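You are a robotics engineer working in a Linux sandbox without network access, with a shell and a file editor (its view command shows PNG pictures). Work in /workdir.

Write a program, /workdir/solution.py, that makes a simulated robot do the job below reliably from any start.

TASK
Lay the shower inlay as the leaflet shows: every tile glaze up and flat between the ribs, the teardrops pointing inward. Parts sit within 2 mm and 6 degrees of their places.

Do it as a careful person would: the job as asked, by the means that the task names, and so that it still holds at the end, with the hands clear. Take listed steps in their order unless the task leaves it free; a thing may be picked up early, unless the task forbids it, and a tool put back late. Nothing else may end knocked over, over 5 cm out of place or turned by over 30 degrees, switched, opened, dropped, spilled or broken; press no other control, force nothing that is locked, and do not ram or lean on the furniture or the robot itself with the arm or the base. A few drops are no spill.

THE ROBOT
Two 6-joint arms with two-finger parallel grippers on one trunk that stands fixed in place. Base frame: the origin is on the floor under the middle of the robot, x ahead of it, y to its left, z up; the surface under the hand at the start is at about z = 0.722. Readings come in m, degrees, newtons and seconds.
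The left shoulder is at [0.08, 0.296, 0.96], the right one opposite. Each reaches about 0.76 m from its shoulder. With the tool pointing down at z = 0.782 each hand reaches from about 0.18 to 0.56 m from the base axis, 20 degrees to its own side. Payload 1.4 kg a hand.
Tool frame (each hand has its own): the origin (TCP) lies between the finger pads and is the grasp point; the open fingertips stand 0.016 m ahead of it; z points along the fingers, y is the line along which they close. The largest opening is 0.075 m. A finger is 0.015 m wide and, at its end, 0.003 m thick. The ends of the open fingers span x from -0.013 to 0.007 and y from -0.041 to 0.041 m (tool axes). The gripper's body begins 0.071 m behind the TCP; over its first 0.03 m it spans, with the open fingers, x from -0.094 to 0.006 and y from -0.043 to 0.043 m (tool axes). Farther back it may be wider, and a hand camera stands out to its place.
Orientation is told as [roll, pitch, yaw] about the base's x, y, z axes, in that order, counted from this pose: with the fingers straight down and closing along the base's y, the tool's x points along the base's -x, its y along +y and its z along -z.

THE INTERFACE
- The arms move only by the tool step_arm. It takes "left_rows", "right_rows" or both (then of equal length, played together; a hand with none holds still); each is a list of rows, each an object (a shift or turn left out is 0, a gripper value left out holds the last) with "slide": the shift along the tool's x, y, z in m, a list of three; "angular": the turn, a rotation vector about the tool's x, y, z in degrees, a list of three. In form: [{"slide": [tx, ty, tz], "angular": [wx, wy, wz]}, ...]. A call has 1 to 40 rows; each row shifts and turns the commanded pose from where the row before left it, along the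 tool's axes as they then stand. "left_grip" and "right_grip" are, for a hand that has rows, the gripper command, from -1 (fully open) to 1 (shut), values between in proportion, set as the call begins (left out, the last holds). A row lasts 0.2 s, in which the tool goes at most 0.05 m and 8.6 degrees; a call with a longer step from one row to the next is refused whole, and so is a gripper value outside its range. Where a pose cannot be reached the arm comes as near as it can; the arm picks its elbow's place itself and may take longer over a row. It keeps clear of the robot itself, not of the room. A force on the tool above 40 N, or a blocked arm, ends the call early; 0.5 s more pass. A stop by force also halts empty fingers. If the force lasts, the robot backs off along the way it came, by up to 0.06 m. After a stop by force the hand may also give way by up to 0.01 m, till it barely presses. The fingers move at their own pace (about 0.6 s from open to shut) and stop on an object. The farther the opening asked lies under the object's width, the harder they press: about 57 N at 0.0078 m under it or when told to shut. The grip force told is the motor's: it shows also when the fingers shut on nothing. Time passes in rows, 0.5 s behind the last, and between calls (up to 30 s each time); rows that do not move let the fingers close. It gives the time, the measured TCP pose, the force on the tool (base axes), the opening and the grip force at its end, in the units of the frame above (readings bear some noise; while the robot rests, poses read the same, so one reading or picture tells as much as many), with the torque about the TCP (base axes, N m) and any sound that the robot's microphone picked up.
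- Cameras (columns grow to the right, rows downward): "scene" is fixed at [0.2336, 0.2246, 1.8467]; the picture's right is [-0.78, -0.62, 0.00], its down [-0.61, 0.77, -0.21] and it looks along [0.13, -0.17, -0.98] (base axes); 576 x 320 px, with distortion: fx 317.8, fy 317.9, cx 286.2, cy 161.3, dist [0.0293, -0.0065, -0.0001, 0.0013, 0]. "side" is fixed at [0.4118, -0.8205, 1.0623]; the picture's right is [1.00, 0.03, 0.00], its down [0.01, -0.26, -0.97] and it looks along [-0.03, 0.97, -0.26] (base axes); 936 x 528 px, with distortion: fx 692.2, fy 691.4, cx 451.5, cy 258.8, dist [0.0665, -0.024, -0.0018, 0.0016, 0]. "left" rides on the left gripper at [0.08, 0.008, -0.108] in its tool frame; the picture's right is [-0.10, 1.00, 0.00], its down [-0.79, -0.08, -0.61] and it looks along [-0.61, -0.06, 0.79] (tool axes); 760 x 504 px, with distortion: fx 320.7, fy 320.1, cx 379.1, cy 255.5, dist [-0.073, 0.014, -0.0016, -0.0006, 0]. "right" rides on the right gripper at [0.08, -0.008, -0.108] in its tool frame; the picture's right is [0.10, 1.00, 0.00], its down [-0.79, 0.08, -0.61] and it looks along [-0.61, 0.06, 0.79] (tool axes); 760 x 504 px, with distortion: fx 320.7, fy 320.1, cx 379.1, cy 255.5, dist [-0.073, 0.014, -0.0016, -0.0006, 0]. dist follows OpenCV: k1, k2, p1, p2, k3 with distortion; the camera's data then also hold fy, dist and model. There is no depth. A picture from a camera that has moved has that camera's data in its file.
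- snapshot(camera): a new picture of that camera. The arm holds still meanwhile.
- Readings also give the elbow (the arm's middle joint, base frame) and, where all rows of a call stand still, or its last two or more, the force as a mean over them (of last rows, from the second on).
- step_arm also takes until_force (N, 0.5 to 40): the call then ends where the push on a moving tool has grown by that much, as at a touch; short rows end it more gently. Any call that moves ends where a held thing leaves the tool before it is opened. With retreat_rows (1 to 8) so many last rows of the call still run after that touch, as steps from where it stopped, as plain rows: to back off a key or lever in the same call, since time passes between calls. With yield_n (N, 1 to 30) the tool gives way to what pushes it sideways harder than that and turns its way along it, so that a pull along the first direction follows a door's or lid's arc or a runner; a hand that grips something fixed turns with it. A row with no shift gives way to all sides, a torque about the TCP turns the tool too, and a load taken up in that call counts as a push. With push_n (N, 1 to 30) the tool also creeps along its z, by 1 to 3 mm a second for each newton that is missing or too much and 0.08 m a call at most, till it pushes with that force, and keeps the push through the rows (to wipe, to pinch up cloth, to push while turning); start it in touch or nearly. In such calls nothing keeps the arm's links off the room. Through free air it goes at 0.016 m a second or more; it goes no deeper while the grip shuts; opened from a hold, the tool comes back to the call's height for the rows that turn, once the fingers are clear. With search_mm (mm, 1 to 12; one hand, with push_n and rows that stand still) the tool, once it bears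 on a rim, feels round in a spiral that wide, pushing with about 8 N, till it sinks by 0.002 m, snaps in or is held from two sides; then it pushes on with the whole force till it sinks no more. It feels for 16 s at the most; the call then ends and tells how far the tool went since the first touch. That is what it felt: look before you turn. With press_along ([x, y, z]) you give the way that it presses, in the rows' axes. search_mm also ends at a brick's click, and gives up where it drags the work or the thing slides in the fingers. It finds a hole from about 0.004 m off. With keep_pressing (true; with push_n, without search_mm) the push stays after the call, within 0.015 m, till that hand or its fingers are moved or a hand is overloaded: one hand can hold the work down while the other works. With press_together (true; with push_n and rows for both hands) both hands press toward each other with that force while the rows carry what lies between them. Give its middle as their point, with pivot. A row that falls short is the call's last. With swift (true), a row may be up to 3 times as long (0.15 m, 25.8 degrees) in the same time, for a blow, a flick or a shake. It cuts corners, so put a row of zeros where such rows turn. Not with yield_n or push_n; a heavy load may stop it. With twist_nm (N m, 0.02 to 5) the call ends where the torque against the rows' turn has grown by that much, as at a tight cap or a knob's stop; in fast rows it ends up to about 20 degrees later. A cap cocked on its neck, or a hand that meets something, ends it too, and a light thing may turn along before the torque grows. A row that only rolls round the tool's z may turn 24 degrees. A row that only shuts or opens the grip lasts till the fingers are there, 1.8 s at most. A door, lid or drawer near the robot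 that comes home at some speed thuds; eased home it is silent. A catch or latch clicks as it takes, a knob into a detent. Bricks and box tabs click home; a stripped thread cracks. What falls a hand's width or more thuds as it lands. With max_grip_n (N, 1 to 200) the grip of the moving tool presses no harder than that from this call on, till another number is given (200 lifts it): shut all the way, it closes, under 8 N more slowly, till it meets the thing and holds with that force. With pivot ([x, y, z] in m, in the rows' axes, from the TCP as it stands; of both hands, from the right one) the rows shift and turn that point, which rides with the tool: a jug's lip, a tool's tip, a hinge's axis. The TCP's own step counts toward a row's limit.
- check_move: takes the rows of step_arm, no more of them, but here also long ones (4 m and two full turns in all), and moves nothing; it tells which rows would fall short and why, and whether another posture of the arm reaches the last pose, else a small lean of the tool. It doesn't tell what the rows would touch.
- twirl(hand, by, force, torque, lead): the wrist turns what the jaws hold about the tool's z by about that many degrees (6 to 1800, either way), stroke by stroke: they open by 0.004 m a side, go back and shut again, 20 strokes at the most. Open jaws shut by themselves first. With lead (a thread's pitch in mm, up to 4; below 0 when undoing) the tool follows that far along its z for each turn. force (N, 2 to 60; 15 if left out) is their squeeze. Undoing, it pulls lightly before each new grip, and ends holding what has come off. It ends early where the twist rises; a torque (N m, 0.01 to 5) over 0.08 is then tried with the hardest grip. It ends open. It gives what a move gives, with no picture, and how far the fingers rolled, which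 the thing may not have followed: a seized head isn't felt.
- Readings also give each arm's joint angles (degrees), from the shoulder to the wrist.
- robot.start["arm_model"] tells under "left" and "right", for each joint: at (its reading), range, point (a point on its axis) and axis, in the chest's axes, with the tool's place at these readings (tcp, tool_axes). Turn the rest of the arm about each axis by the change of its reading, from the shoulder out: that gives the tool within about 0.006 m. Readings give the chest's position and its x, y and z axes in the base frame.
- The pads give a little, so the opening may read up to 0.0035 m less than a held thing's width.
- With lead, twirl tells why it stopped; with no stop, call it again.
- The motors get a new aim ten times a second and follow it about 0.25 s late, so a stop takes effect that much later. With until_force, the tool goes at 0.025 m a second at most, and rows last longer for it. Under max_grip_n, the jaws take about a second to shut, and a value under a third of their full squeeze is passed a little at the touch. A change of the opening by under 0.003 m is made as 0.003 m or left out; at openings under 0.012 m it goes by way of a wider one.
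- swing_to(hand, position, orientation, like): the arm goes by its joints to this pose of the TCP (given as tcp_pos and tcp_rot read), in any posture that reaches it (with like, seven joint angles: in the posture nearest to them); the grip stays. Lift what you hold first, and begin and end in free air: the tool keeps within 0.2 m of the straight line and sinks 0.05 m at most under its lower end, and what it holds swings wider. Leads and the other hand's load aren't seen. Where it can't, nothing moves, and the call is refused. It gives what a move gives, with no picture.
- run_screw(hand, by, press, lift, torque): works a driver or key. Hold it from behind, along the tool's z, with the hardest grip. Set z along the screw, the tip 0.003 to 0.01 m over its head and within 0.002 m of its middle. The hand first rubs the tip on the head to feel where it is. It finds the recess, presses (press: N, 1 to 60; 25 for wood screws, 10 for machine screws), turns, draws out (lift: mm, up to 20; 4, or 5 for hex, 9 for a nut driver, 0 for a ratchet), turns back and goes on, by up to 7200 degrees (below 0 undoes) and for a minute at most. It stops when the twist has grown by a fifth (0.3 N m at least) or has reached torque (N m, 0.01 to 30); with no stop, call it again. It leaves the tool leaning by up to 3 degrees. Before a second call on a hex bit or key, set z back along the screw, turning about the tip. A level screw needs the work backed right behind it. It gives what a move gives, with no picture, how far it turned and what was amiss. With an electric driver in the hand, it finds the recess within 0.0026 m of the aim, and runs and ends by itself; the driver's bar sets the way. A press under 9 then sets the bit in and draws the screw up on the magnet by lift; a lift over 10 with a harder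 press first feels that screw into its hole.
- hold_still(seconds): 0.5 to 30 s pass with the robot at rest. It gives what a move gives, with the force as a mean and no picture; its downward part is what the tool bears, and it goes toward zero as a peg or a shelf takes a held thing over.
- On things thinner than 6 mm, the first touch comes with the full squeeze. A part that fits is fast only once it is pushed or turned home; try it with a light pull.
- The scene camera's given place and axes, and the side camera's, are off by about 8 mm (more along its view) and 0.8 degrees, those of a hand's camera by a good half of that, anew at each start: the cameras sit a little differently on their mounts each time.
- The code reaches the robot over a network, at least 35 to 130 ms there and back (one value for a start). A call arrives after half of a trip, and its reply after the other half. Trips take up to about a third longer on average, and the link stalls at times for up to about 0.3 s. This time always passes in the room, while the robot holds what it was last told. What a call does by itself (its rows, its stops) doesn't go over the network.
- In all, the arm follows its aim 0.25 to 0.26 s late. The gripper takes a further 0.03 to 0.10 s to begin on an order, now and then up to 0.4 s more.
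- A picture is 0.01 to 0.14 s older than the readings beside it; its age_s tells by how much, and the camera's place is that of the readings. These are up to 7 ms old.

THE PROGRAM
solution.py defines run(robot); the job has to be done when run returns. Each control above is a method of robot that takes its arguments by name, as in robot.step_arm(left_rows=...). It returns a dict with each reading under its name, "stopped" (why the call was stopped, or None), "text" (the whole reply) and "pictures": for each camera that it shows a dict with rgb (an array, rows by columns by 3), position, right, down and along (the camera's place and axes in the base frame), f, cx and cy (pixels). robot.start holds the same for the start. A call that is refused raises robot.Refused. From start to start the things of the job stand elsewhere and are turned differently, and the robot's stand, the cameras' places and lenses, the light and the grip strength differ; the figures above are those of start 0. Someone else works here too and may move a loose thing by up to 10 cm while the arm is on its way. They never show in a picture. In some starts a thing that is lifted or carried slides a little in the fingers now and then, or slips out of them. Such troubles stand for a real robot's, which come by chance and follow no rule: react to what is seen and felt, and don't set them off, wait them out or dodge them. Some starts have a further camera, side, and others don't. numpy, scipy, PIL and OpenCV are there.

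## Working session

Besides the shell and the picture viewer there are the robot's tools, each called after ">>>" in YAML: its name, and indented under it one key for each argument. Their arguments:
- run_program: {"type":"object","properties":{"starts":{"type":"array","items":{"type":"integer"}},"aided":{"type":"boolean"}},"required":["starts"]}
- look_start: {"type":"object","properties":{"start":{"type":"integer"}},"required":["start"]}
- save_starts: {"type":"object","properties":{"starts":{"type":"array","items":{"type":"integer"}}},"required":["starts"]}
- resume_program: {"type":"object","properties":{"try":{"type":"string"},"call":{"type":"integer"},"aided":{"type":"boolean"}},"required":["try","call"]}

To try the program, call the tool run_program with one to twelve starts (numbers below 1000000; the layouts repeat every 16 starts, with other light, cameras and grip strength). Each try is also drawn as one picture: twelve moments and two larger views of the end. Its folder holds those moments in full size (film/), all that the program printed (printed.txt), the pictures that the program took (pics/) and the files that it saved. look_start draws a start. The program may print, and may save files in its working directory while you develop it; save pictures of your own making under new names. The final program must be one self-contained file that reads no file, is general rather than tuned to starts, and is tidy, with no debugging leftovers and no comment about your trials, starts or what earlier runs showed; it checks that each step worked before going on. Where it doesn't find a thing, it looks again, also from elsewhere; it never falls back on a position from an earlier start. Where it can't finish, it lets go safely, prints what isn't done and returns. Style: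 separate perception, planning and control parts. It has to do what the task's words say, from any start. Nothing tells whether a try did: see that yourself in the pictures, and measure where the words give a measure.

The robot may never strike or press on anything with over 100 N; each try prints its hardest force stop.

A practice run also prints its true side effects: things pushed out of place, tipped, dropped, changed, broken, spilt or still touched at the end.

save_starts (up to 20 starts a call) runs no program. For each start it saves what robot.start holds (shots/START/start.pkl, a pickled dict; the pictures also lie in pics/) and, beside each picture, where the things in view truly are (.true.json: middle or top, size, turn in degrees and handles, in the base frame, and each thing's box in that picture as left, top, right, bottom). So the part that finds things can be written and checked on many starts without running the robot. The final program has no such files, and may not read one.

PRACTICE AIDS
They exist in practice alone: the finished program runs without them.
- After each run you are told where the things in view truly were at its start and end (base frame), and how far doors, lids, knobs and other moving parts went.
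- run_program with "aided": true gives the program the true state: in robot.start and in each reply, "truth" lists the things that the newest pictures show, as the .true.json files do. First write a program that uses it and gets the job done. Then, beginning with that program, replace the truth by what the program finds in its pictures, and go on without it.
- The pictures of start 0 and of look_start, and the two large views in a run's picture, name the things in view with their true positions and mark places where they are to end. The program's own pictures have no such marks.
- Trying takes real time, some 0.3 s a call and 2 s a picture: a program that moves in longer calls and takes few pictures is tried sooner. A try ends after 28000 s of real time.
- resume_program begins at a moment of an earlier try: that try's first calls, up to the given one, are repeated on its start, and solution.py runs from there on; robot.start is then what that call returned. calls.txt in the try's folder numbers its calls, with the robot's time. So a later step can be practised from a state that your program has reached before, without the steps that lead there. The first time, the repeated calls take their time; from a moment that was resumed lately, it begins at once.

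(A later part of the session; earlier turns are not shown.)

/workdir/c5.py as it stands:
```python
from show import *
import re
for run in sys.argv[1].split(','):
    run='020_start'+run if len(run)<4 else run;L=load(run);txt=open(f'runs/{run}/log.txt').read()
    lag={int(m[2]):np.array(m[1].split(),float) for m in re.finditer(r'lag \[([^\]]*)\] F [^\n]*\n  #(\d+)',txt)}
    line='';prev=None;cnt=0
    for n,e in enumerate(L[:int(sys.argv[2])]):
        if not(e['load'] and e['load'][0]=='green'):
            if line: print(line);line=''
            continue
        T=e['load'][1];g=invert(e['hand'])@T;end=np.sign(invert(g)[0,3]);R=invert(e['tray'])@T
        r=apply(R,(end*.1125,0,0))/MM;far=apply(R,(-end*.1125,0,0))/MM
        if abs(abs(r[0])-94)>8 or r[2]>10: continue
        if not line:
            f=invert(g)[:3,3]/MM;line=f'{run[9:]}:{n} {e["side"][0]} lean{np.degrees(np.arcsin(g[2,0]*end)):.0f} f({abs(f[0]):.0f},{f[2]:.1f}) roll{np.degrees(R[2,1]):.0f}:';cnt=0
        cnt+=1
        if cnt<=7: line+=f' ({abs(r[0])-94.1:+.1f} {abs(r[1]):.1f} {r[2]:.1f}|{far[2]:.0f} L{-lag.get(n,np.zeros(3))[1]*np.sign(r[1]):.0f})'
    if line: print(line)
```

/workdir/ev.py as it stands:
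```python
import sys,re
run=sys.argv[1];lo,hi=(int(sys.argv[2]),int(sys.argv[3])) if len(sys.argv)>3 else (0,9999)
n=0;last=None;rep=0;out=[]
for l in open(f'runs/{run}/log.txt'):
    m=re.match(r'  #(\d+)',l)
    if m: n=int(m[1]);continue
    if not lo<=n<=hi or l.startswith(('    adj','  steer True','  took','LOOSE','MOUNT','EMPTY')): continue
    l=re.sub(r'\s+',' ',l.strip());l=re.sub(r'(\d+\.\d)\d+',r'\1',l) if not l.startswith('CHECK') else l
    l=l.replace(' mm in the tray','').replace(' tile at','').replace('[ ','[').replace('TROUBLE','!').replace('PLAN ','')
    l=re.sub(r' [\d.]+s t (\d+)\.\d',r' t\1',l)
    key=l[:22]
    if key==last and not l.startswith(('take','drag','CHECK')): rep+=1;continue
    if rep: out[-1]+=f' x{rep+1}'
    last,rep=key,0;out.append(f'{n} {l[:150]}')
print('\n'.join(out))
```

```bash
cd /workdir && for s in 31 47; do echo "== $s"; python ev.py 021_start$s | grep -v "END" | sed 's/\[-\?0\.\? -\?0\.\? 0\.\]//; s/ 722\. \]/]/; s/grasp//' | cut -c1-150 | head -42; tail -2 runs/021_start$s/log.txt | head -1; done
```

```text
== 31
4 ! the tray is not where it was
10 TRAYMOVE [-10.0 -0.1 -1.5] [-0.2 -0.5 0.0]
10 ! the tray is not where it was
14 TRAY 0.4 0.0 -4.2 missing set() looks 15
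14 take green right 5.4 [660.3 -58.9] [98.1 -0. 0. ]  [0. 5. -26.] [-49.3 -0.5 8.5] 27.2 green (-94, 0) t163
14 TRAYMOVE [10.3 2.5 0.1] [-0.0 0.1 0.1]
14 ! the tray is not where it was
14 take green right 6.2 [660.3 -58.9] [98.1 -0. 0. ]  [0. 5. -26.] [-64.3 -0.5 8.5] 27.2 green (-94, 0) t183
28 CHECK green (-94, 0) 1 filled 27 2 seated +0.10/0.40 +0.53/1.68 [1. 0.99] [0.05 -0.02]
28 take green left 10.0 [712.5 308.2] [66.7 -0. 0. ]  [-0. 15. -26.] [-77.4 -0.5 8.5] 27.2 green (94, 0) t156
44 CHECK green (94, 0) 0 NOT FILLED 42 3 perched -1.10/1.16 -2.38/1.53 -3.52/2.32 [0.93 1. 0.99] [0.18 -0.26 0.01] [0. -4.5 5.69] [0. -0. -47.05]
44 drag green left 1.0 [599.2 44.3 740.0] [85.7 -0. -47.0] spot [-0.3 0.5 14.5] att [79.1 -10. -15. ] way [-7.3 0.5] green (94, 0) t308
48 ! the fingers did not come to the tile
51 CHECK green (94, 0) 0 NOT FILLED 49 3 perched -0.63/0.70 -1.78/2.10 -2.42/2.83 [0.99 0.97 0.98] [-0.09 0.04 -0.03] [0. -4.5 5.69] [0. -0. -47.05]
51 drag green left 1.2 [599.2 44.3 740.0] [85.7 -0. -47.0] spot [0. 2.8 16. ] att [-40.8 30. 0. ] way [-7.3 0.5] green (94, 0) t355
57 CHECK green (94, 0) 0 NOT FILLED 55 3 perched -0.75/0.56 -1.99/0.99 -3.28/1.42 [1. 1. 1.] [0.03 -0.26 -0.2 ] [0. -4.5 5.69] [0. -0. -47.05]
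57 drag green left 0.9 [599.2 44.3 740.0] [85.7 -0. -47.0] spot [-0.3 0.5 14.5] att [79.1 -10. -15. ] way [-7.3 0.5] green (94, 0) t384
64 CHECK green (94, 0) 0 NOT FILLED 62 3 perched -0.86/0.13 -2.06/1.53 -2.70/2.25 [1. 0.99 0.99] [-0.1 0.12 -0.04] [0. -4.5 5.69] [0. -0. -47.05]
64 drag green left 0.9 [599.2 44.3 740.0] [85.7 -0. -47.0] spot [-0.3 0.5 14.5] att [79.1 -10. -15. ] way [-7.3 0.5] green (94, 0) t424
72 CHECK green (94, 0) 0 NOT FILLED 70 3 empty -0.79/0.12 -1.89/1.34 -2.49/1.92 [1. 0.75 1. ] [-1.93 0.2 -0.03] [0. 4.5 4.77] [-0. -0. 40.04]
72 drag green left -3.3 [590.2 44.9 739.1] [85.7 0. 40.0] spot [-3.5 -0.8 16.3] att [-10.3 30. -15. ] way [-17.3 10. ] None t464
77 STRAY green [84.9 -13.5 9.4] [89.8 0. -0. ] 1.0 loose 78
78 take green left 6.7 [584.5 31.7 743.8] [85.6 0. -0. ]  [180. 15. 15.] [77.4 -0.5 7.5] 27.2 green (94, 0) t500
79 ! the tile is not where it was
84 STRAY green [84.0 -9.4 8.8 ] [90.4 1.5 3.4] 0.9 loose 85
85 take green left 7.3 [583.9 35.9 743.2 ] [86.1 1.5 3.4]  [180. 20. 15.] [76.7 -0.5 7.5] 27.2 green (94, 0) t558
86 ! the tile is not where it was
86 STRAY green [84.4 4.1 9.0] [89.8 -0.5 2.2] 0.8 loose 87
87 take green left 7.9 [585.3 49.4 743.4] [85.5 -0.5 2.2]  [180. 20. 15.] [76.7 -0.5 7.5] 23.2 green (94, 0) t578
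88 ! the tile is not where it was
94 NO ['green (94, 0)', 'green (-94, 0)'] [] 0.0s
94 ! no tile can be had
100 NO ['green (94, 0)', 'green (-94, 0)'] [] 0.0s
100 ! no tile can be had
106 NO ['green (94, 0)', 'green (-94, 0)'] [] 0.0s
106 ! no tile can be had
112 NO ['green (94, 0)', 'green (-94, 0)'] [] 0.0s
112 ! no tile can be had
114 STRAY green [81.4 2.9 9.9] [90.6 0.7 -5.3] 0.8 loose 115
115 take green left 7.1 [582.2 48.5 744.3] [86.3 0.7 -5.3]  [180. 20. 8.] [61.7 -0.1 8.5] 27.2 green (94, 0) t874
118 ! the tile is not where it was
118 take green left 7.7 [582.2 48.5 744.3] [86.3 0.7 -5.3]  [180. 10. 8.] [63.2 -0.1 8.5] 23.2 green (94, 0) t889
EMPTY ['green tile at (94, 0) mm in the trayempty'] t 901.8
== 47
12 TRAY 0.5 0.0 -3.9 missing set() looks 13
12 take green right 5.5 [660.6 -59.3] [98.2 -0. 0. ]  [0. 5. -26.] [-49.3 -0.5 8.5] 27.2 green (-94, 0) t153
28 CHECK green (-94, 0) 1 NOT FILLED 26 3 perched -0.10/0.57 -0.51/1.86 -1.05/3.07 [0.66 0.96 0.8 ] [0.51 0.3 0.34] [4.5 0. 4.8] [-0. 2.45 0. ]
28 drag green left 0.4 [407.4 59.4 739.2 ] [86.0 2.4 0. ] spot [45. 0. 16.] att [-29.2 -0. 0. ] way [-0.4 -6.4] green (-94, 0) t136
34 CHECK green (-94, 0) 1 NOT FILLED 32 3 perched -0.83/1.54 -0.86/2.36 -1.43/4.13 [1. 1. 1.] [0.32 0.19 0.31] [2.2 0. 4.74] [-0. 2.42 0. ]
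34 drag green left 0.4 [407.2 57.1 739.1] [86.0 2.4 0. ] spot [45. 0. 16.] att [-29.5 -0. 0. ] way [-0.2 -4.1] green (-94, 0) t248
40 CHECK green (-94, 0) 1 NOT FILLED 38 3 perched -0.83/1.61 -0.80/2.22 -1.42/4.00 [1. 1. 0.98] [0.19 0.16 0.24] [2.2 0. 4.74] [-0. 2.42 0. ]
40 drag green left 0.4 [407.2 57.1 739.1] [86.0 2.4 0. ] spot [45. 0. 16.] att [-29.5 -0. 0. ] way [-0.2 -4.1] green (-94, 0) t273
46 CHECK green (-94, 0) 1 NOT FILLED 44 3 perched -0.84/1.64 -0.85/2.38 -1.41/4.07 [0.99 1. 0.99] [0.21 0.13 0.22] [2.2 0. 4.74] [-0. 2.42 0. ]
46 drag green left 0.4 [407.2 57.1 739.1] [86.0 2.4 0. ] spot [45. 0. 16.] att [-29.5 -0. 0. ] way [-0.2 -4.1] green (-94, 0) t299
52 CHECK green (-94, 0) 1 NOT FILLED 50 3 empty -0.85/1.63 -0.81/2.22 -1.46/4.01 [1. 1. 0.99] [0.19 0.15 0.23] [2.2 0. 4.74] [-0. 2.42 0. ]
52 take green left 5.2 [407.2 57.1 739.1] [86.0 2.4 0. ]  [180. 15. 0.] [77.4 -0. 9.5] 27.2 green (94, 0) t324
61 steer False z 4.5 err [-1.1 -2.3 2.7] [0.0 0.1 -0.6]
61 ! the tile did not come to its place
67 steer False z 4.5 err [-1.5 -1.5 2.2] [-0.1 -0.2 -0.7]
67 ! the tile did not come to its place
73 steer False z 4.5 err [-1.3 -2.0 2.6] [0.0 -0.1 -0.3]
73 ! the tile did not come to its place
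78 take green left 1.3 [602.2 467.3] [-44.9 -0. 0. ]  [-0. -0. 8.] [-50.6 0.1 8.5] 27.2 green (-94, 0) t406
82 !! play left stopped in row 6 (left hand): the held thing left the tool; the commanded pose is now the measured one [] [534.5 494.2 783.2] [1.6 0.7
82 ! the left hand did not get there
88 take green left 6.7 [713.4 305.8] [66.2 -0. 0. ]  [0. 10. -26.] [-63.2 -0.5 8.5] 27.2 green (-94, 0) t475
91 !! play left stopped in row 7 (left hand): the held thing left the tool; the commanded pose is now the measured one [] [675.9 247.7 777.2] [-0.3 0.
91 ! the left hand did not get there
97 take green left 7.3 [718.5 295.2] [63.1 -0. 0. ]  [0. 10. -26.] [-63.2 -0.5 8.5] 27.2 green (-94, 0) t564
97 STRAY green [39. 396.3 -4.8 ] [140.1 -0.9 44.2] 0.8 loose 98
98 ! the tile is not where it was
99 take green left 8.3 [567.3 441.0 729.6 ] [136.1 -0.9 44.2]  [180. 40. 21.] [44.4 -0.9 7.1] 27.2 [510.9 528.4] t600
99 STRAY green! [46.0 423.1 -12.2] [141.0 -1.7 1.5] 0.8 loose 100
100 ! the tile is not where it was
100 take green left 7.9 [718.3 295.3] [63.2 -0. 0. ]  [0. 5. -26.] [-94.3 -0.9 7.6] 23.2 green (-94, 0) t612
115 CHECK green (-94, 0) 1 NOT FILLED 113 3 perched -0.29/0.72 -0.53/1.81 -0.98/2.62 [0.99 1. 0.97] [0.44 -0.06 -0.15] [0. -2.2 2.07] [0. 0. -16.96]
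115 drag green left 0.4 [409.2 54.8 736.4] [86.0 0. -16.9] spot [0. -2.8 16. ] att [-35.2 -0. 0. ] way [-4.0 0.2] green (-94, 0) t677
123 CHECK green (-94, 0) 1 NOT FILLED 121 3 perched -0.11/1.33 -0.52/2.15 -0.54/2.92 [0.65 0.86 0.84] [0.19 -0.26 -0.02] [0. -2.2 2.07] [0. 0. -16.96]
123 drag green left 0.4 [409.2 54.8 736.4] [86.0 0. -16.9] spot [0. -2.8 16. ] att [-35.2 -0. 0. ] way [-4.0 0.2] green (-94, 0) t709
129 CHECK green (-94, 0) 1 NOT FILLED 127 3 perched +0.13/1.21 -0.27/1.89 -0.29/2.65 [0.63 0.92 0.82] [0.23 -0.28 -0.01] [0. -2.2 2.07] [0. 0. -16.96]
129 drag green left 0.4 [409.2 54.8 736.4] [86.0 0. -16.9] spot [0. -2.8 16. ] att [-35.2 -0. 0. ] way [-4.0 0.2] green (-94, 0) t737
136 CHECK green (-94, 0) 1 NOT FILLED 134 3 perched -0.13/1.39 -0.54/2.28 -0.99/3.27 [0.95 0.8 1. ] [-0.04 -0.24 -0.03] [0. -2.2 2.07] [0. 0. -16.96]
136 drag green left 0.4 [409.2 54.8 736.4] [86.0 0. -16.9] spot [0. -2.8 16. ] att [-35.2 -0. 0. ] way [-4.0 0.2] green (-94, 0) t763
143 CHECK green (-94, 0) 1 filled 143 1 seated +0.15/1.23 [0.73] [0.17]
143 take green! left 8.4 [576.5 467.6] [134.0 -0. 0. ]  [180. 5. 0.] [49.3 -0. 9.5] 27.2 [579.0 460.3] t781
144 ! the tile is not where it was
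EMPTY ['green tile at (94, 0) mm in the trayempty'] t 919.7
```

```bash
cd /workdir && f(){ sed -n "/#$2 /,/#$3 /p" runs/021_start$1/log.txt | sed 's/  */ /g; s/\[ /[/g; s/ d\[[^]]*\]//; s/ F \[.*//; s/sure//' | cut -c1-150; }; echo 47; f 47 16 26; echo 45; f 45 18 29; python c5.py 021_start47,021_start45,021_start31 50
```

```text
47
 #16 r 11 s8 z56.3 e62 load 0.90/108 g[46.02 -0.22 -16.3 ][0.17 -5.26 -0.53] w13.6
 adjust [1. -0.12 -0.02 -0.55 6.31 -13.68] lag [-0.85 -1.4 0.98]
 #17 r 11 s3 z41.7 e63 load 0.94/121 g[46.02 -0.22 -16.3 ][0.17 -5.26 -0.53] w13.6
 steer True z 13.0 err [-0.65 -0.74 -0.14] [0.09 -0.06 -0.04]
 adjust [0. -0. -0.06 -0.7 0.49 -9.32] lag [-0.55 -1.17 1.8 ]
 #18 r 11 s1 z33.5 e64 load 0.90/125 g[45.63 -0.64 -16.15][-0.5 -5.73 -0.52] w13.3
 adjust [0. -0. 0.37 -0.26 0.22 -2.43] lag [-0.59 -1.19 3.72]
 #19 r 11 s3 z33.5 e64 load 0.89/127 g[45.63 -0.64 -16.15][-0.5 -5.73 -0.52] w13.3
 adjust [-0. 0. 0.38 -0.26 0.21 -2.41] lag [-0.5 -1.67 5.53]
 #20 r 11 s3 z33.5 e64 load 0.92/127 g[48.54 -0.91 -16.2 ][-0.59 -6.23 -0.5 ] w13.3
 adjust [0.57 0.06 0.43 -0.49 -2.58 0.6 ] lag [1. -0.35 5.31]
 #21 r 11 s5 z33.5 e66 load 0.86/120 g[48.54 -0.91 -16.2 ][-0.59 -6.23 -0.5 ] w13.3
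 steer True z 3.0 err [3.03 0.08 2.75] [-0.4 -0.04 -0.44]
 adjust [-0.02 -0.04 -0.01 0.08 -8.64 -0.2 ] lag [1.26 7.19 4.28]
 #22 r 11 s7 z31.9 e67 load 0.87/120 g[48.29 -1.32 -16.04][-1.07 -6.74 -0.49] w13.3
 adjust [-1.55 0.06 0.5 -0.21 0.42 -1.67] lag [0.98 6.16 1.77]
 #23 r 11 s6 z27.6 e66 load 0.96/122 g[48.29 -1.32 -16.04][-1.07 -6.74 -0.49] w13.3
 steer True z 3.0 err [5.64 -0.45 -2.48] [-0.35 0.26 0.3 ]
 adjust [-3.59 -0.03 0.24 -0.59 0.82 -3.89] lag [1.2 5.83 4.46]
 #24 r 11 s1 z26.8 e61 load 0.99/122 g[47.93 -0.88 -15.98][-0.73 -6.48 -0.51] w13.3
 adjust [-0. 0. -0.12 -0.46 0.03 -1.22] lag [1.09 5.87 4.99]
 #25 r 11 s1 z26.8 e62 load 0.94/121 g[47.93 -0.88 -15.98][-0.73 -6.48 -0.51] w13.3
 steer True z 1.6 err [4.29 -0.83 1.87] [0.16 0.39 -0.03]
 #26 r 11 s4 z60.9 e60
45
 #18 l 11 s2 z7.4 e16
 took 14.1 39.2 grip [49.31 0. -17.97] [-0.04 -4.49 0.51]
 #19 l 11 s5 z53.8 e63 load 0.96/112 g[49.73 0.42 -20.5 ][0.69 -4.58 0.48] w13.2
 adjust [0. -0. -0.48 -0.13 -2.58 -7.7 ] lag [-1.14 2.06 1.22]
 #20 l 11 s3 z45.5 e62 load 0.99/110 g[49.63 0.18 -20.49][0.93 -4.59 0.51] w13.2
 adjust [-0. 0. -0.48 0.72 -0.52 0. ] lag [-1.54 2.01 0.31]
 #21 l 11 s3 z44.5 e62 load 0.83/102 g[49.48 0.34 -20.3 ][1.14 -5.06 0.51] w13.2
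 adjust [-0.63 -0.17 -0.31 0.66 0.13 0.67] lag [-1.72 2.12 -0.27]
 #22 l 11 s2 z44.4 e62 load 0.87/104 g[49.48 0.34 -20.3 ][1.14 -5.06 0.51] w13.2
 steer True z 13.0 err [0.34 -1.04 -0.36] [-0.03 -0.73 -0.29]
 adjust [-0.51 -0.2 0.03 0.41 0.44 -8.64] lag [-1.22 2.41 1.04]
 #23 l 11 s2 z37.6 e64 load 0.83/125 g[49.48 0.34 -20.3 ][1.14 -5.06 0.51] w13.2
 adjust [0. 0. -0.03 -0.09 0.25 -2.2 ] lag [-1. 1.86 1.63]
 #24 l 11 s1 z36.3 e64 load 0.79/129 g[49.48 0.34 -20.3 ][1.14 -5.06 0.51] w13.2
 steer True z 3.0 err [0.47 0.2 0.82] [0.03 -0.07 0.27]
 adjust [-0.06 0. 0.02 -0.16 8.52 -0.16] lag [-1.07 2.07 -0.6 ]
 adjust [-0.02 0. 0. -0.04 2.44 -0.05] lag [-1.23 1.53 -0.85]
 adjust [-0.02 0. 0. -0.04 2.44 -0.05] lag [-0.99 2.2 -1.51]
 adjust [-0.02 0. 0. -0.04 2.44 -0.05] lag [-1.15 2.06 -0.86]
 #25 l 11 s2 z33.5 e68 load 0.83/129 g[49.48 0.34 -20.3 ][1.14 -5.06 0.51] w13.2
 steer True z 3.0 err [-11.37 0.05 -0.92] [0.06 0.13 0.11]
 adjust [3.44 0.09 -0.04 -0.05 -1.08 -3.66] lag [-0.25 -0.61 2.09]
 #26 l 11 s4 z32.8 e65 load 0.83/129 g[49.48 0.34 -20.3 ][1.14 -5.06 0.51] w13.2
 adjust [1.82 0.13 0.07 -1.82 -0.55 -1.95] lag [0.25 -0.67 2.06]
 #27 l 11 s2 z30.8 e63 load 0.84/129 g[48.49 0.28 -19.91][0.65 -5.43 0.51] w13.2
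 adjust [0. -0. 0.06 -0.95 -0.01 -1.34] lag [0.79 -0.87 2.9 ]
 #28 l 11 s1 z30.5 e63 load 0.84/130 g[48.49 0.28 -19.91][0.65 -5.43 0.51] w13.2
 steer True z 1.6 err [-9.52 1.16 1.71] [-0.02 -0.4 0.27]
 #29 l 11 s1 z64.3 e61
47:18 r lean6 f(47,11.5) roll0: (+0.0 108.3 5.6|19 L-1) (+0.0 108.3 5.5|19 L-1) (-0.1 105.4 6.8|19 L-2) (-0.1 105.2 6.0|21 L-0) (+0.4 105.1 3.7|24 L7) (-0.5 106.7 0.9|16 L6) (-0.9 108.1 3.3|5 L6)
45:23 l lean5 f(51,15.8) roll0: (-0.3 107.4 5.3|20 L-2) (-0.4 107.4 3.8|19 L-2) (-0.0 123.8 1.4|16 L-2) (-2.0 121.4 2.5|10 L1) (-1.4 122.1 3.5|2 L1) (-1.2 122.0 3.3|2 L1)
31:23 r lean5 f(66,10.8) roll0: (-0.8 107.3 4.5|20 L-1) (-1.0 112.3 2.0|23 L5) (-1.2 112.5 3.4|19 L5) (-1.0 113.0 2.8|3 L5)
31:36 l lean15 f(77,12.8) roll11: (-0.2 105.7 6.8|21 L-2) (-0.6 105.8 5.8|20 L-2) (-0.4 111.5 5.0|23 L4) (-0.4 111.5 5.1|23 L3) (-0.3 111.5 4.9|21 L3) (-0.2 111.7 4.7|5 L3)
```

```bash
cd /workdir && ls && wc -l src/*.py && cat build.py
```

```text
a1.py
a2.py
a3.py
a4.py
a5.py
a6.py
a7.py
a8.py
b1.py
b2.py
b3.py
b4.py
b5.py
base.py
build.py
c1.py
c2.py
c3.py
c4.py
c5.py
c6.py
core.py
d1.py
d2.py
d3.py
d4.py
d5.py
d6.py
d7.py
d8.py
dev_a.py
dev_b.py
dev_c.py
dev_common.py
dev_d.py
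dev_e.py
dev_f.py
dev_g.py
dev_s.py
dev_survey.py
e1.py
e2.py
ed.py
ends.py
ev.py
fitlib.py
geo.py
kin.py
pics
plot.py
runs
shots
show.py
solution.py
src
src_012
src_018
src_020
start0
t1.py
t10.py
t11.py
t2.py
t3.py
t3b.py
t4.py
t5.py
t6.py
t7.py
t8.py
t9.py
tmp
u1.py
u10.py
u2.py
u3.py
u4.py
u5.py
u6.py
u7.py
u8.py
u9.py
v1.py
v2.py
v3.py
v4.py
w1.py
w2.py
w3.py
w4.py
w5.py
w6.py
w7.py
w8.py
w9.py
x1.py
y1.py
y2.py
y3.py
y4.py
y5.py
z1.py
z2.py
z3.py
z4.py
z5.py
    63 src/00_head.py
   118 src/10_geometry.py
   165 src/20_models.py
   330 src/30_vision.py
   220 src/40_detect.py
   187 src/42_strays.py
   313 src/45_world.py
   168 src/50_kinematics.py
   100 src/60_paths.py
   420 src/65_plans.py
   117 src/70_hand.py
   150 src/80_skills.py
   189 src/90_job.py
  2540 total
import glob,sys
parts=sorted(glob.glob('/workdir/src/[0-9]*.py'))
code=''.join(open(p).read() for p in parts).rstrip()+'\n'
open('/workdir/core.py','w').write(code)
for extra in sys.argv[1:]:
    if extra!='final': code+='\n\n'+open(extra).read()
if len(sys.argv)>1: open('/workdir/solution.py','w').write(code)
if len(sys.argv)>1:
    import runpy
    print('run' in runpy.run_path('/workdir/solution.py'),len(code.split('\n')),'lines')
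```

```bash
cd /workdir && cat src/00_head.py src/10_geometry.py src/20_models.py
```

```text
"""Lay the shower inlay: two strips, twelve octagons and six dots into a ribbed tray.

Perception fits solid models of the fingers, the tray and the tiles to the edges in the
hand cameras' pictures. Planning picks the arm, the grasp and the way. Control steers the
fingertips by what the camera sees, and the job checks every step in a new picture.

Lengths are in metres and angles in radians. A hand's frame has its origin between the
fingertips, x away from its camera, y along the closing line and z up along the fingers.
"""
import itertools
from collections import Counter
from contextlib import suppress

import cv2
import numpy as np
from scipy.optimize import linear_sum_assignment
from scipy.spatial import ConvexHull
from scipy.spatial.transform import Rotation

MM = 1e-3
DEG = np.pi / 180

TABLE = 0.722
BOARD = 12.4 * MM
FLOOR = TABLE + BOARD
PITCH = 57 * MM
RIDGE = 4.15 * MM
RIM = 9.45 * MM
INNER = np.array([101.8, 113.2]) * MM
OUTER = np.array([105.8, 117.6]) * MM
CHANNEL = 94.1 * MM

SIZES = {
    "octagon": np.array([54.0, 54.0, 10.0]) * MM,
    "dot": np.array([20.8, 20.8, 10.0]) * MM,
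    "strip": np.array([225.0, 14.2, 16.0]) * MM,
}
SHAPES = {"green": "strip", "red": "octagon", "white": "octagon", "blue": "octagon",
          "black": "dot", "yellow": "dot"}
# How far down a tile's side its glaze stands out from the body.
GLAZE_BAND = {"green": 1.7 * MM, "red": 1.55 * MM, "white": 0.2 * MM, "blue": 1.7 * MM,
              "black": 1.9 * MM, "yellow": 0.6 * MM}
SYMMETRY = {"octagon": 8, "dot": 4, "strip": 2}
COLOURS = {
    "wood": (165, 140, 100), "board": (150, 145, 135), "rib": (165, 80, 40),
    "brass": (140, 110, 30), "biscuit": (125, 105, 88), "border": (45, 45, 45),
    "bare": (190, 168, 148), "band": (60, 105, 80),
    "green": (60, 110, 80), "red": (170, 62, 48), "white": (205, 200, 185),
    "blue": (42, 72, 125), "black": (45, 43, 40), "yellow": (205, 160, 45),
}
MATERIALS = list(COLOURS)

# The outline of one finger as the hand's camera sees it, with the pad at y = 0.
FINGER = np.array([[49.45, 1.76, 45.7], [13.14, -0.34, 5.1], [0.28, 0.19, 0.0],
                   [-1.21, 2.65, 0.7], [-1.37, 7.55, 28.85], [-1.52, 22.82, 65.6],
                   [-3.37, 24.27, 74.1]]) * MM
WIDEST = 75 * MM


class Trouble(Exception):
    """A step did not work; the job looks again and tries anew."""


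# ======================================================================================
# Geometry
# ======================================================================================

def pose(rotation=np.eye(3), position=(0, 0, 0)):
    rotation, position = np.asarray(rotation), np.asarray(position)
    frame = np.zeros(np.broadcast_shapes(rotation.shape[:-2], position.shape[:-1]) + (4, 4))
    frame[..., :3, :3], frame[..., :3, 3], frame[..., 3, 3] = rotation, position, 1
    return frame


def shift(x=0.0, y=0.0, z=0.0):
    return pose(position=(x, y, z))


def invert(frame):
    return np.linalg.inv(frame)


def apply(frame, points):
    return np.asarray(points) @ frame[:3, :3].T + frame[:3, 3]


def attitude(yaw, lean=0.0, roll=0.0):
    """Lean swings the fingertips away from the camera, roll swings them sideways."""
    angles = np.stack(np.broadcast_arrays(yaw, roll, np.negative(lean)), -1)
    turns = Rotation.from_euler("ZXY", angles.reshape(-1, 3)).as_matrix()
    return turns.reshape(angles.shape + (3,))


def angles_of(frame):
    yaw, roll, pitch = Rotation.from_matrix(frame[:3, :3]).as_euler("ZXY")
    return np.array([yaw, -pitch, roll])


def flat(x, y, z, yaw):
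    return pose(attitude(yaw), (x, y, z))


def tilt_of(frame):
    return np.arccos(np.clip(frame[2, 2], -1, 1))


def wrap(angle, period=2 * np.pi):
    return (angle + period / 2) % period - period / 2


def turned_like(frame, other, symmetry):
    """The frame turned by whole steps of its symmetry, so that it lies most like the other."""
    turn = angles_of(invert(frame) @ other)[0]
    return frame @ flat(0, 0, 0, turn - wrap(turn, 2 * np.pi / symmetry))


def displace(frame, twist):
    """Turn a frame about its own origin and shift it, both in the outer axes."""
    turn = Rotation.from_rotvec(twist[:3]).as_matrix()
    return pose(turn @ frame[:3, :3], frame[:3, 3] + twist[3:6])


def twist_between(start, end):
    turn = Rotation.from_matrix(end[:3, :3] @ start[:3, :3].T).as_rotvec()
    return np.r_[turn, end[:3, 3] - start[:3, 3]]


def norm(vectors):
    return np.linalg.norm(vectors, axis=-1)


def unit(vectors):
    return vectors / np.maximum(norm(vectors), 1e-12)[..., None]


def rectangle(x0, x1, y0, y1):
    return np.array([[x0, y0], [x1, y0], [x1, y1], [x0, y1]])


def octagon(flats):
    angle = (np.arange(8) + 0.5) * 45 * DEG
    return np.c_[np.cos(angle), np.sin(angle)] * flats / 2 / np.cos(22.5 * DEG)


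def prism(polygon, bottom, top):
    return np.array([[x, y, z] for z in (bottom, top) for x, y in polygon])


def carry_outline(frame, outline):
    return outline @ frame[:2, :2].T + frame[:2, 3]


def outward_normals(outline):
    normals = unit(np.roll(outline, -1, axis=0) - outline) @ [[0, -1], [1, 0]]
    return normals * np.sign(normals[0] @ (outline[0] - outline.mean(0)))


def depth_inside(outline, points):
    """How far points lie inside an outline; outside it the figure is below zero."""
    normals = outward_normals(outline)
    return ((outline * normals).sum(1) - points @ normals.T).min(-1)


def gap_between(one, other):
    """How far apart two outlines are, roughly; below zero they overlap."""
    gaps = []
    for first, second in ((one, other), (other, one)):
        normals = outward_normals(first)
        gaps.append(((second @ normals.T).min(0) - (first * normals).sum(1)).max())
    return max(gaps)


def raised(where, height):
    return shift(z=height) @ where


def about(point, change):
    """The change of pose, made about this point instead of the origin."""
    return shift(*point) @ change @ shift(*np.negative(point))


# ======================================================================================
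# Perception: models of the things
# ======================================================================================

class Solid:
    """A convex piece of one material."""

    def __init__(self, corners, material, tracked=True):
        self.corners = np.asarray(corners, float)
        self.material = MATERIALS.index(material)
        hull = ConvexHull(self.corners)
        alike = np.abs(hull.equations[:, None] - hull.equations).max(-1) < 1e-6
        first, face = np.unique(alike.argmax(1), return_inverse=True)
        self.planes = hull.equations[first]
        self.edges = [(*self.corners[np.delete(triangle, k)],
                       self.planes[face[i], :3], self.planes[face[j], :3])
                      for i, triangle in enumerate(hull.simplices)
                      for k, j in enumerate(hull.neighbors[i]) if tracked and face[i] < face[j]]


class Model:
    """Solids in one frame, with points spread along their edges."""

    SPACING = 1.25 * MM

    def __init__(self, solids):
        self.solids = solids
        rows = []
        for index, solid in enumerate(solids):
            for start, end, left, right in solid.edges:
                length = norm(end - start)
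                count = int(length / self.SPACING)
                for k in range(count if length > 3 * MM else 0):
                    part = (k + 0.5) / count
                    rows.append([*(start + part * (end - start)), *(end - start) / length,
                                 *left, *right, min(part, 1 - part) * length,
                                 k - count // 2, index, len(rows) - k])
        rows = np.array(rows)
        self.points, self.tangents, self.left, self.right = np.split(rows[:, :12], 4, axis=1)
        self.to_corner = rows[:, 12]
        self.rank, self.solid, self.edge = rows[:, 13:].astype(int).T


def tile_outline(shape, inset=0.0):
    x, y, _ = SIZES[shape] / 2 - inset
    return octagon(2 * x) if shape == "octagon" else rectangle(-x, x, -y, y)


def side_points(shape, count, inset=0.0):
    """So many points along each side of a tile's outline, side by side."""
    corners = tile_outline(shape, inset)
    part = (np.arange(count)[:, None] + 0.5) / count
    return corners[:, None] + part * (np.roll(corners, 1, axis=0) - corners)[:, None]


def face_grid(shape, step, margin=0.0):
    """Points over a tile's face and a margin round it, and how far inside the outline each lies."""
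    x, y, _ = SIZES[shape] / 2 + margin
    points = np.mgrid[-x:x:step, -y:y:step].reshape(2, -1).T
    inside = depth_inside(tile_outline(shape), points)
    return points[inside > -margin], inside[inside > -margin]


def tile_model(kind):
    """The origin is the middle of the underside; a teardrop points along x."""
    shape = SHAPES[kind]
    top = SIZES[shape][2]
    seam = top - GLAZE_BAND[kind]
    return Model([Solid(prism(tile_outline(shape), 0, seam), "biscuit", False),
                  Solid(prism(tile_outline(shape, 0.35 * MM), seam, top), kind)])


def fallen_strip_model():
    """A strip that lies on its side, with its glaze toward y."""
    length, height, width = SIZES["strip"]
    seam = width / 2 - GLAZE_BAND["green"]
    return Model([Solid(prism(rectangle(-length / 2, length / 2, *span), 0, height), material)
                  for span, material in (((-width / 2, seam), "bare"), ((seam, width / 2), "band"))])


def rib(start, end):
    along = unit(np.subtract(end, start))
    side = np.array([-along[1], along[0]]) * 0.885 * MM
    section = [(-1, 0), (1, 0), (-1, 2.6 * MM), (1, 2.6 * MM), (0, RIDGE)]
    return Solid([[*(point + k * side), z] for point in (start, end) for k, z in section], "rib")


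def tray_border():
    """The outlines of the rim's four bars and of the fixed triangles along it."""
    (u, v), (wide, long), leg = INNER, OUTER, 12.8 * MM
    bars, triangles = [], []
    for s in (-1, 1):
        bars += [rectangle(s * u, s * wide, -long, long), rectangle(-u, u, s * v, s * long)]
        a, b = s * (np.array([1.5, 2]) * PITCH - 1.5 * MM)
        triangles += [[(a, y - leg), (a, y + leg), (a - s * leg, y)] for y in (-PITCH, 0, PITCH)]
        triangles += [[(x - leg, b), (x + leg, b), (x, b - s * leg)] for x in (-PITCH / 2, PITCH / 2)]
        triangles += [[(a, t * b), (a, t * (b - s * leg)), (a - s * leg, t * b)] for t in (-1, 1)]
    return bars, list(np.array(triangles))


def tray_model():
    """The origin is the middle of the pockets' floor; y runs along the long side."""
    solids, seen = [], set()
    cell = octagon(PITCH)
    for i, j, k in itertools.product((-1, 0, 1), (-1.5, -0.5, 0.5, 1.5), range(8)):
        start, end = cell[[k - 1, k]] + np.array([i, j]) * PITCH
        u, v = np.round((start + end) / 2 / PITCH, 2)
        if (u, v) not in seen and abs(u) < 1.5 and abs(v) < 2:
            seen.add((u, v))
            solids.append(rib(start, end))
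    solids += [rib(np.array([u, -2]) * PITCH, np.array([u, 2]) * PITCH) for u in (-1.5, 1.5)]
    for bar in BARS:
        crest = np.clip(bar, -INNER - [2 * MM, 1], INNER + [2 * MM, 1])
        solids.append(Solid(prism(crest, 0.6 * MM, RIM), "brass"))
        if (crest != bar).any():
            solids.append(Solid(prism(crest + np.sign(bar) * [2 * MM, 0], 0, RIM), "brass", False))
    solids += [Solid(prism(triangle, 0, RIM), "border", False) for triangle in TRIANGLES]
    return Model(solids + [Solid(prism(TRAY_OUTLINE, -BOARD, 0), "board", False)])


BARS, TRIANGLES = tray_border()
TRAY_OUTLINE = rectangle(-1, 1, -1, 1) * OUTER
TILE_MODELS = {kind: tile_model(kind) for kind in SHAPES}
FALLEN_STRIP = fallen_strip_model()
TRAY_MODEL = tray_model()


class Body:
    """A model at a pose. The spread (turn, shift) says how far a fit may move it."""

    def __init__(self, model, where, spread=None):
        self.model, self.pose, self.spread = model, where, spread
        self.in_hand = False
        self.score, self.seen = 0.0, 0


class Tile(Body):
    def __init__(self, kind, where, spread=None, fallen=False):
        super().__init__(FALLEN_STRIP if fallen else TILE_MODELS[kind], where, spread)
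        self.kind, self.shape, self.fallen = kind, SHAPES[kind], fallen
        self.length, self.width, self.height = SIZES[self.shape][[0, 2, 1] if fallen else [0, 1, 2]]
        self.symmetry = 1 if kind == "blue" or fallen else SYMMETRY[self.shape]
        self.range = np.inf

    def twin(self, where=None, spread=None):
        return Tile(self.kind, self.pose if where is None else where, spread, self.fallen)

    def on_table(self):
        return self.pose[2, 3] < TABLE + 0.8 * MM

    def top(self):
        return apply(self.pose, prism(tile_outline(self.shape), 0, self.height))[:, 2].max()

    def middle(self):
        return apply(self.pose, (0, 0, self.height / 2))

    def footprint(self):
        return carry_outline(self.pose, tile_outline(self.shape))


def spread(tilt, yaw, across, height):
    """Standard deviations, given in degrees and millimetres."""
    return np.array([tilt * DEG, tilt * DEG, yaw * DEG, across * MM, across * MM, height * MM])
```

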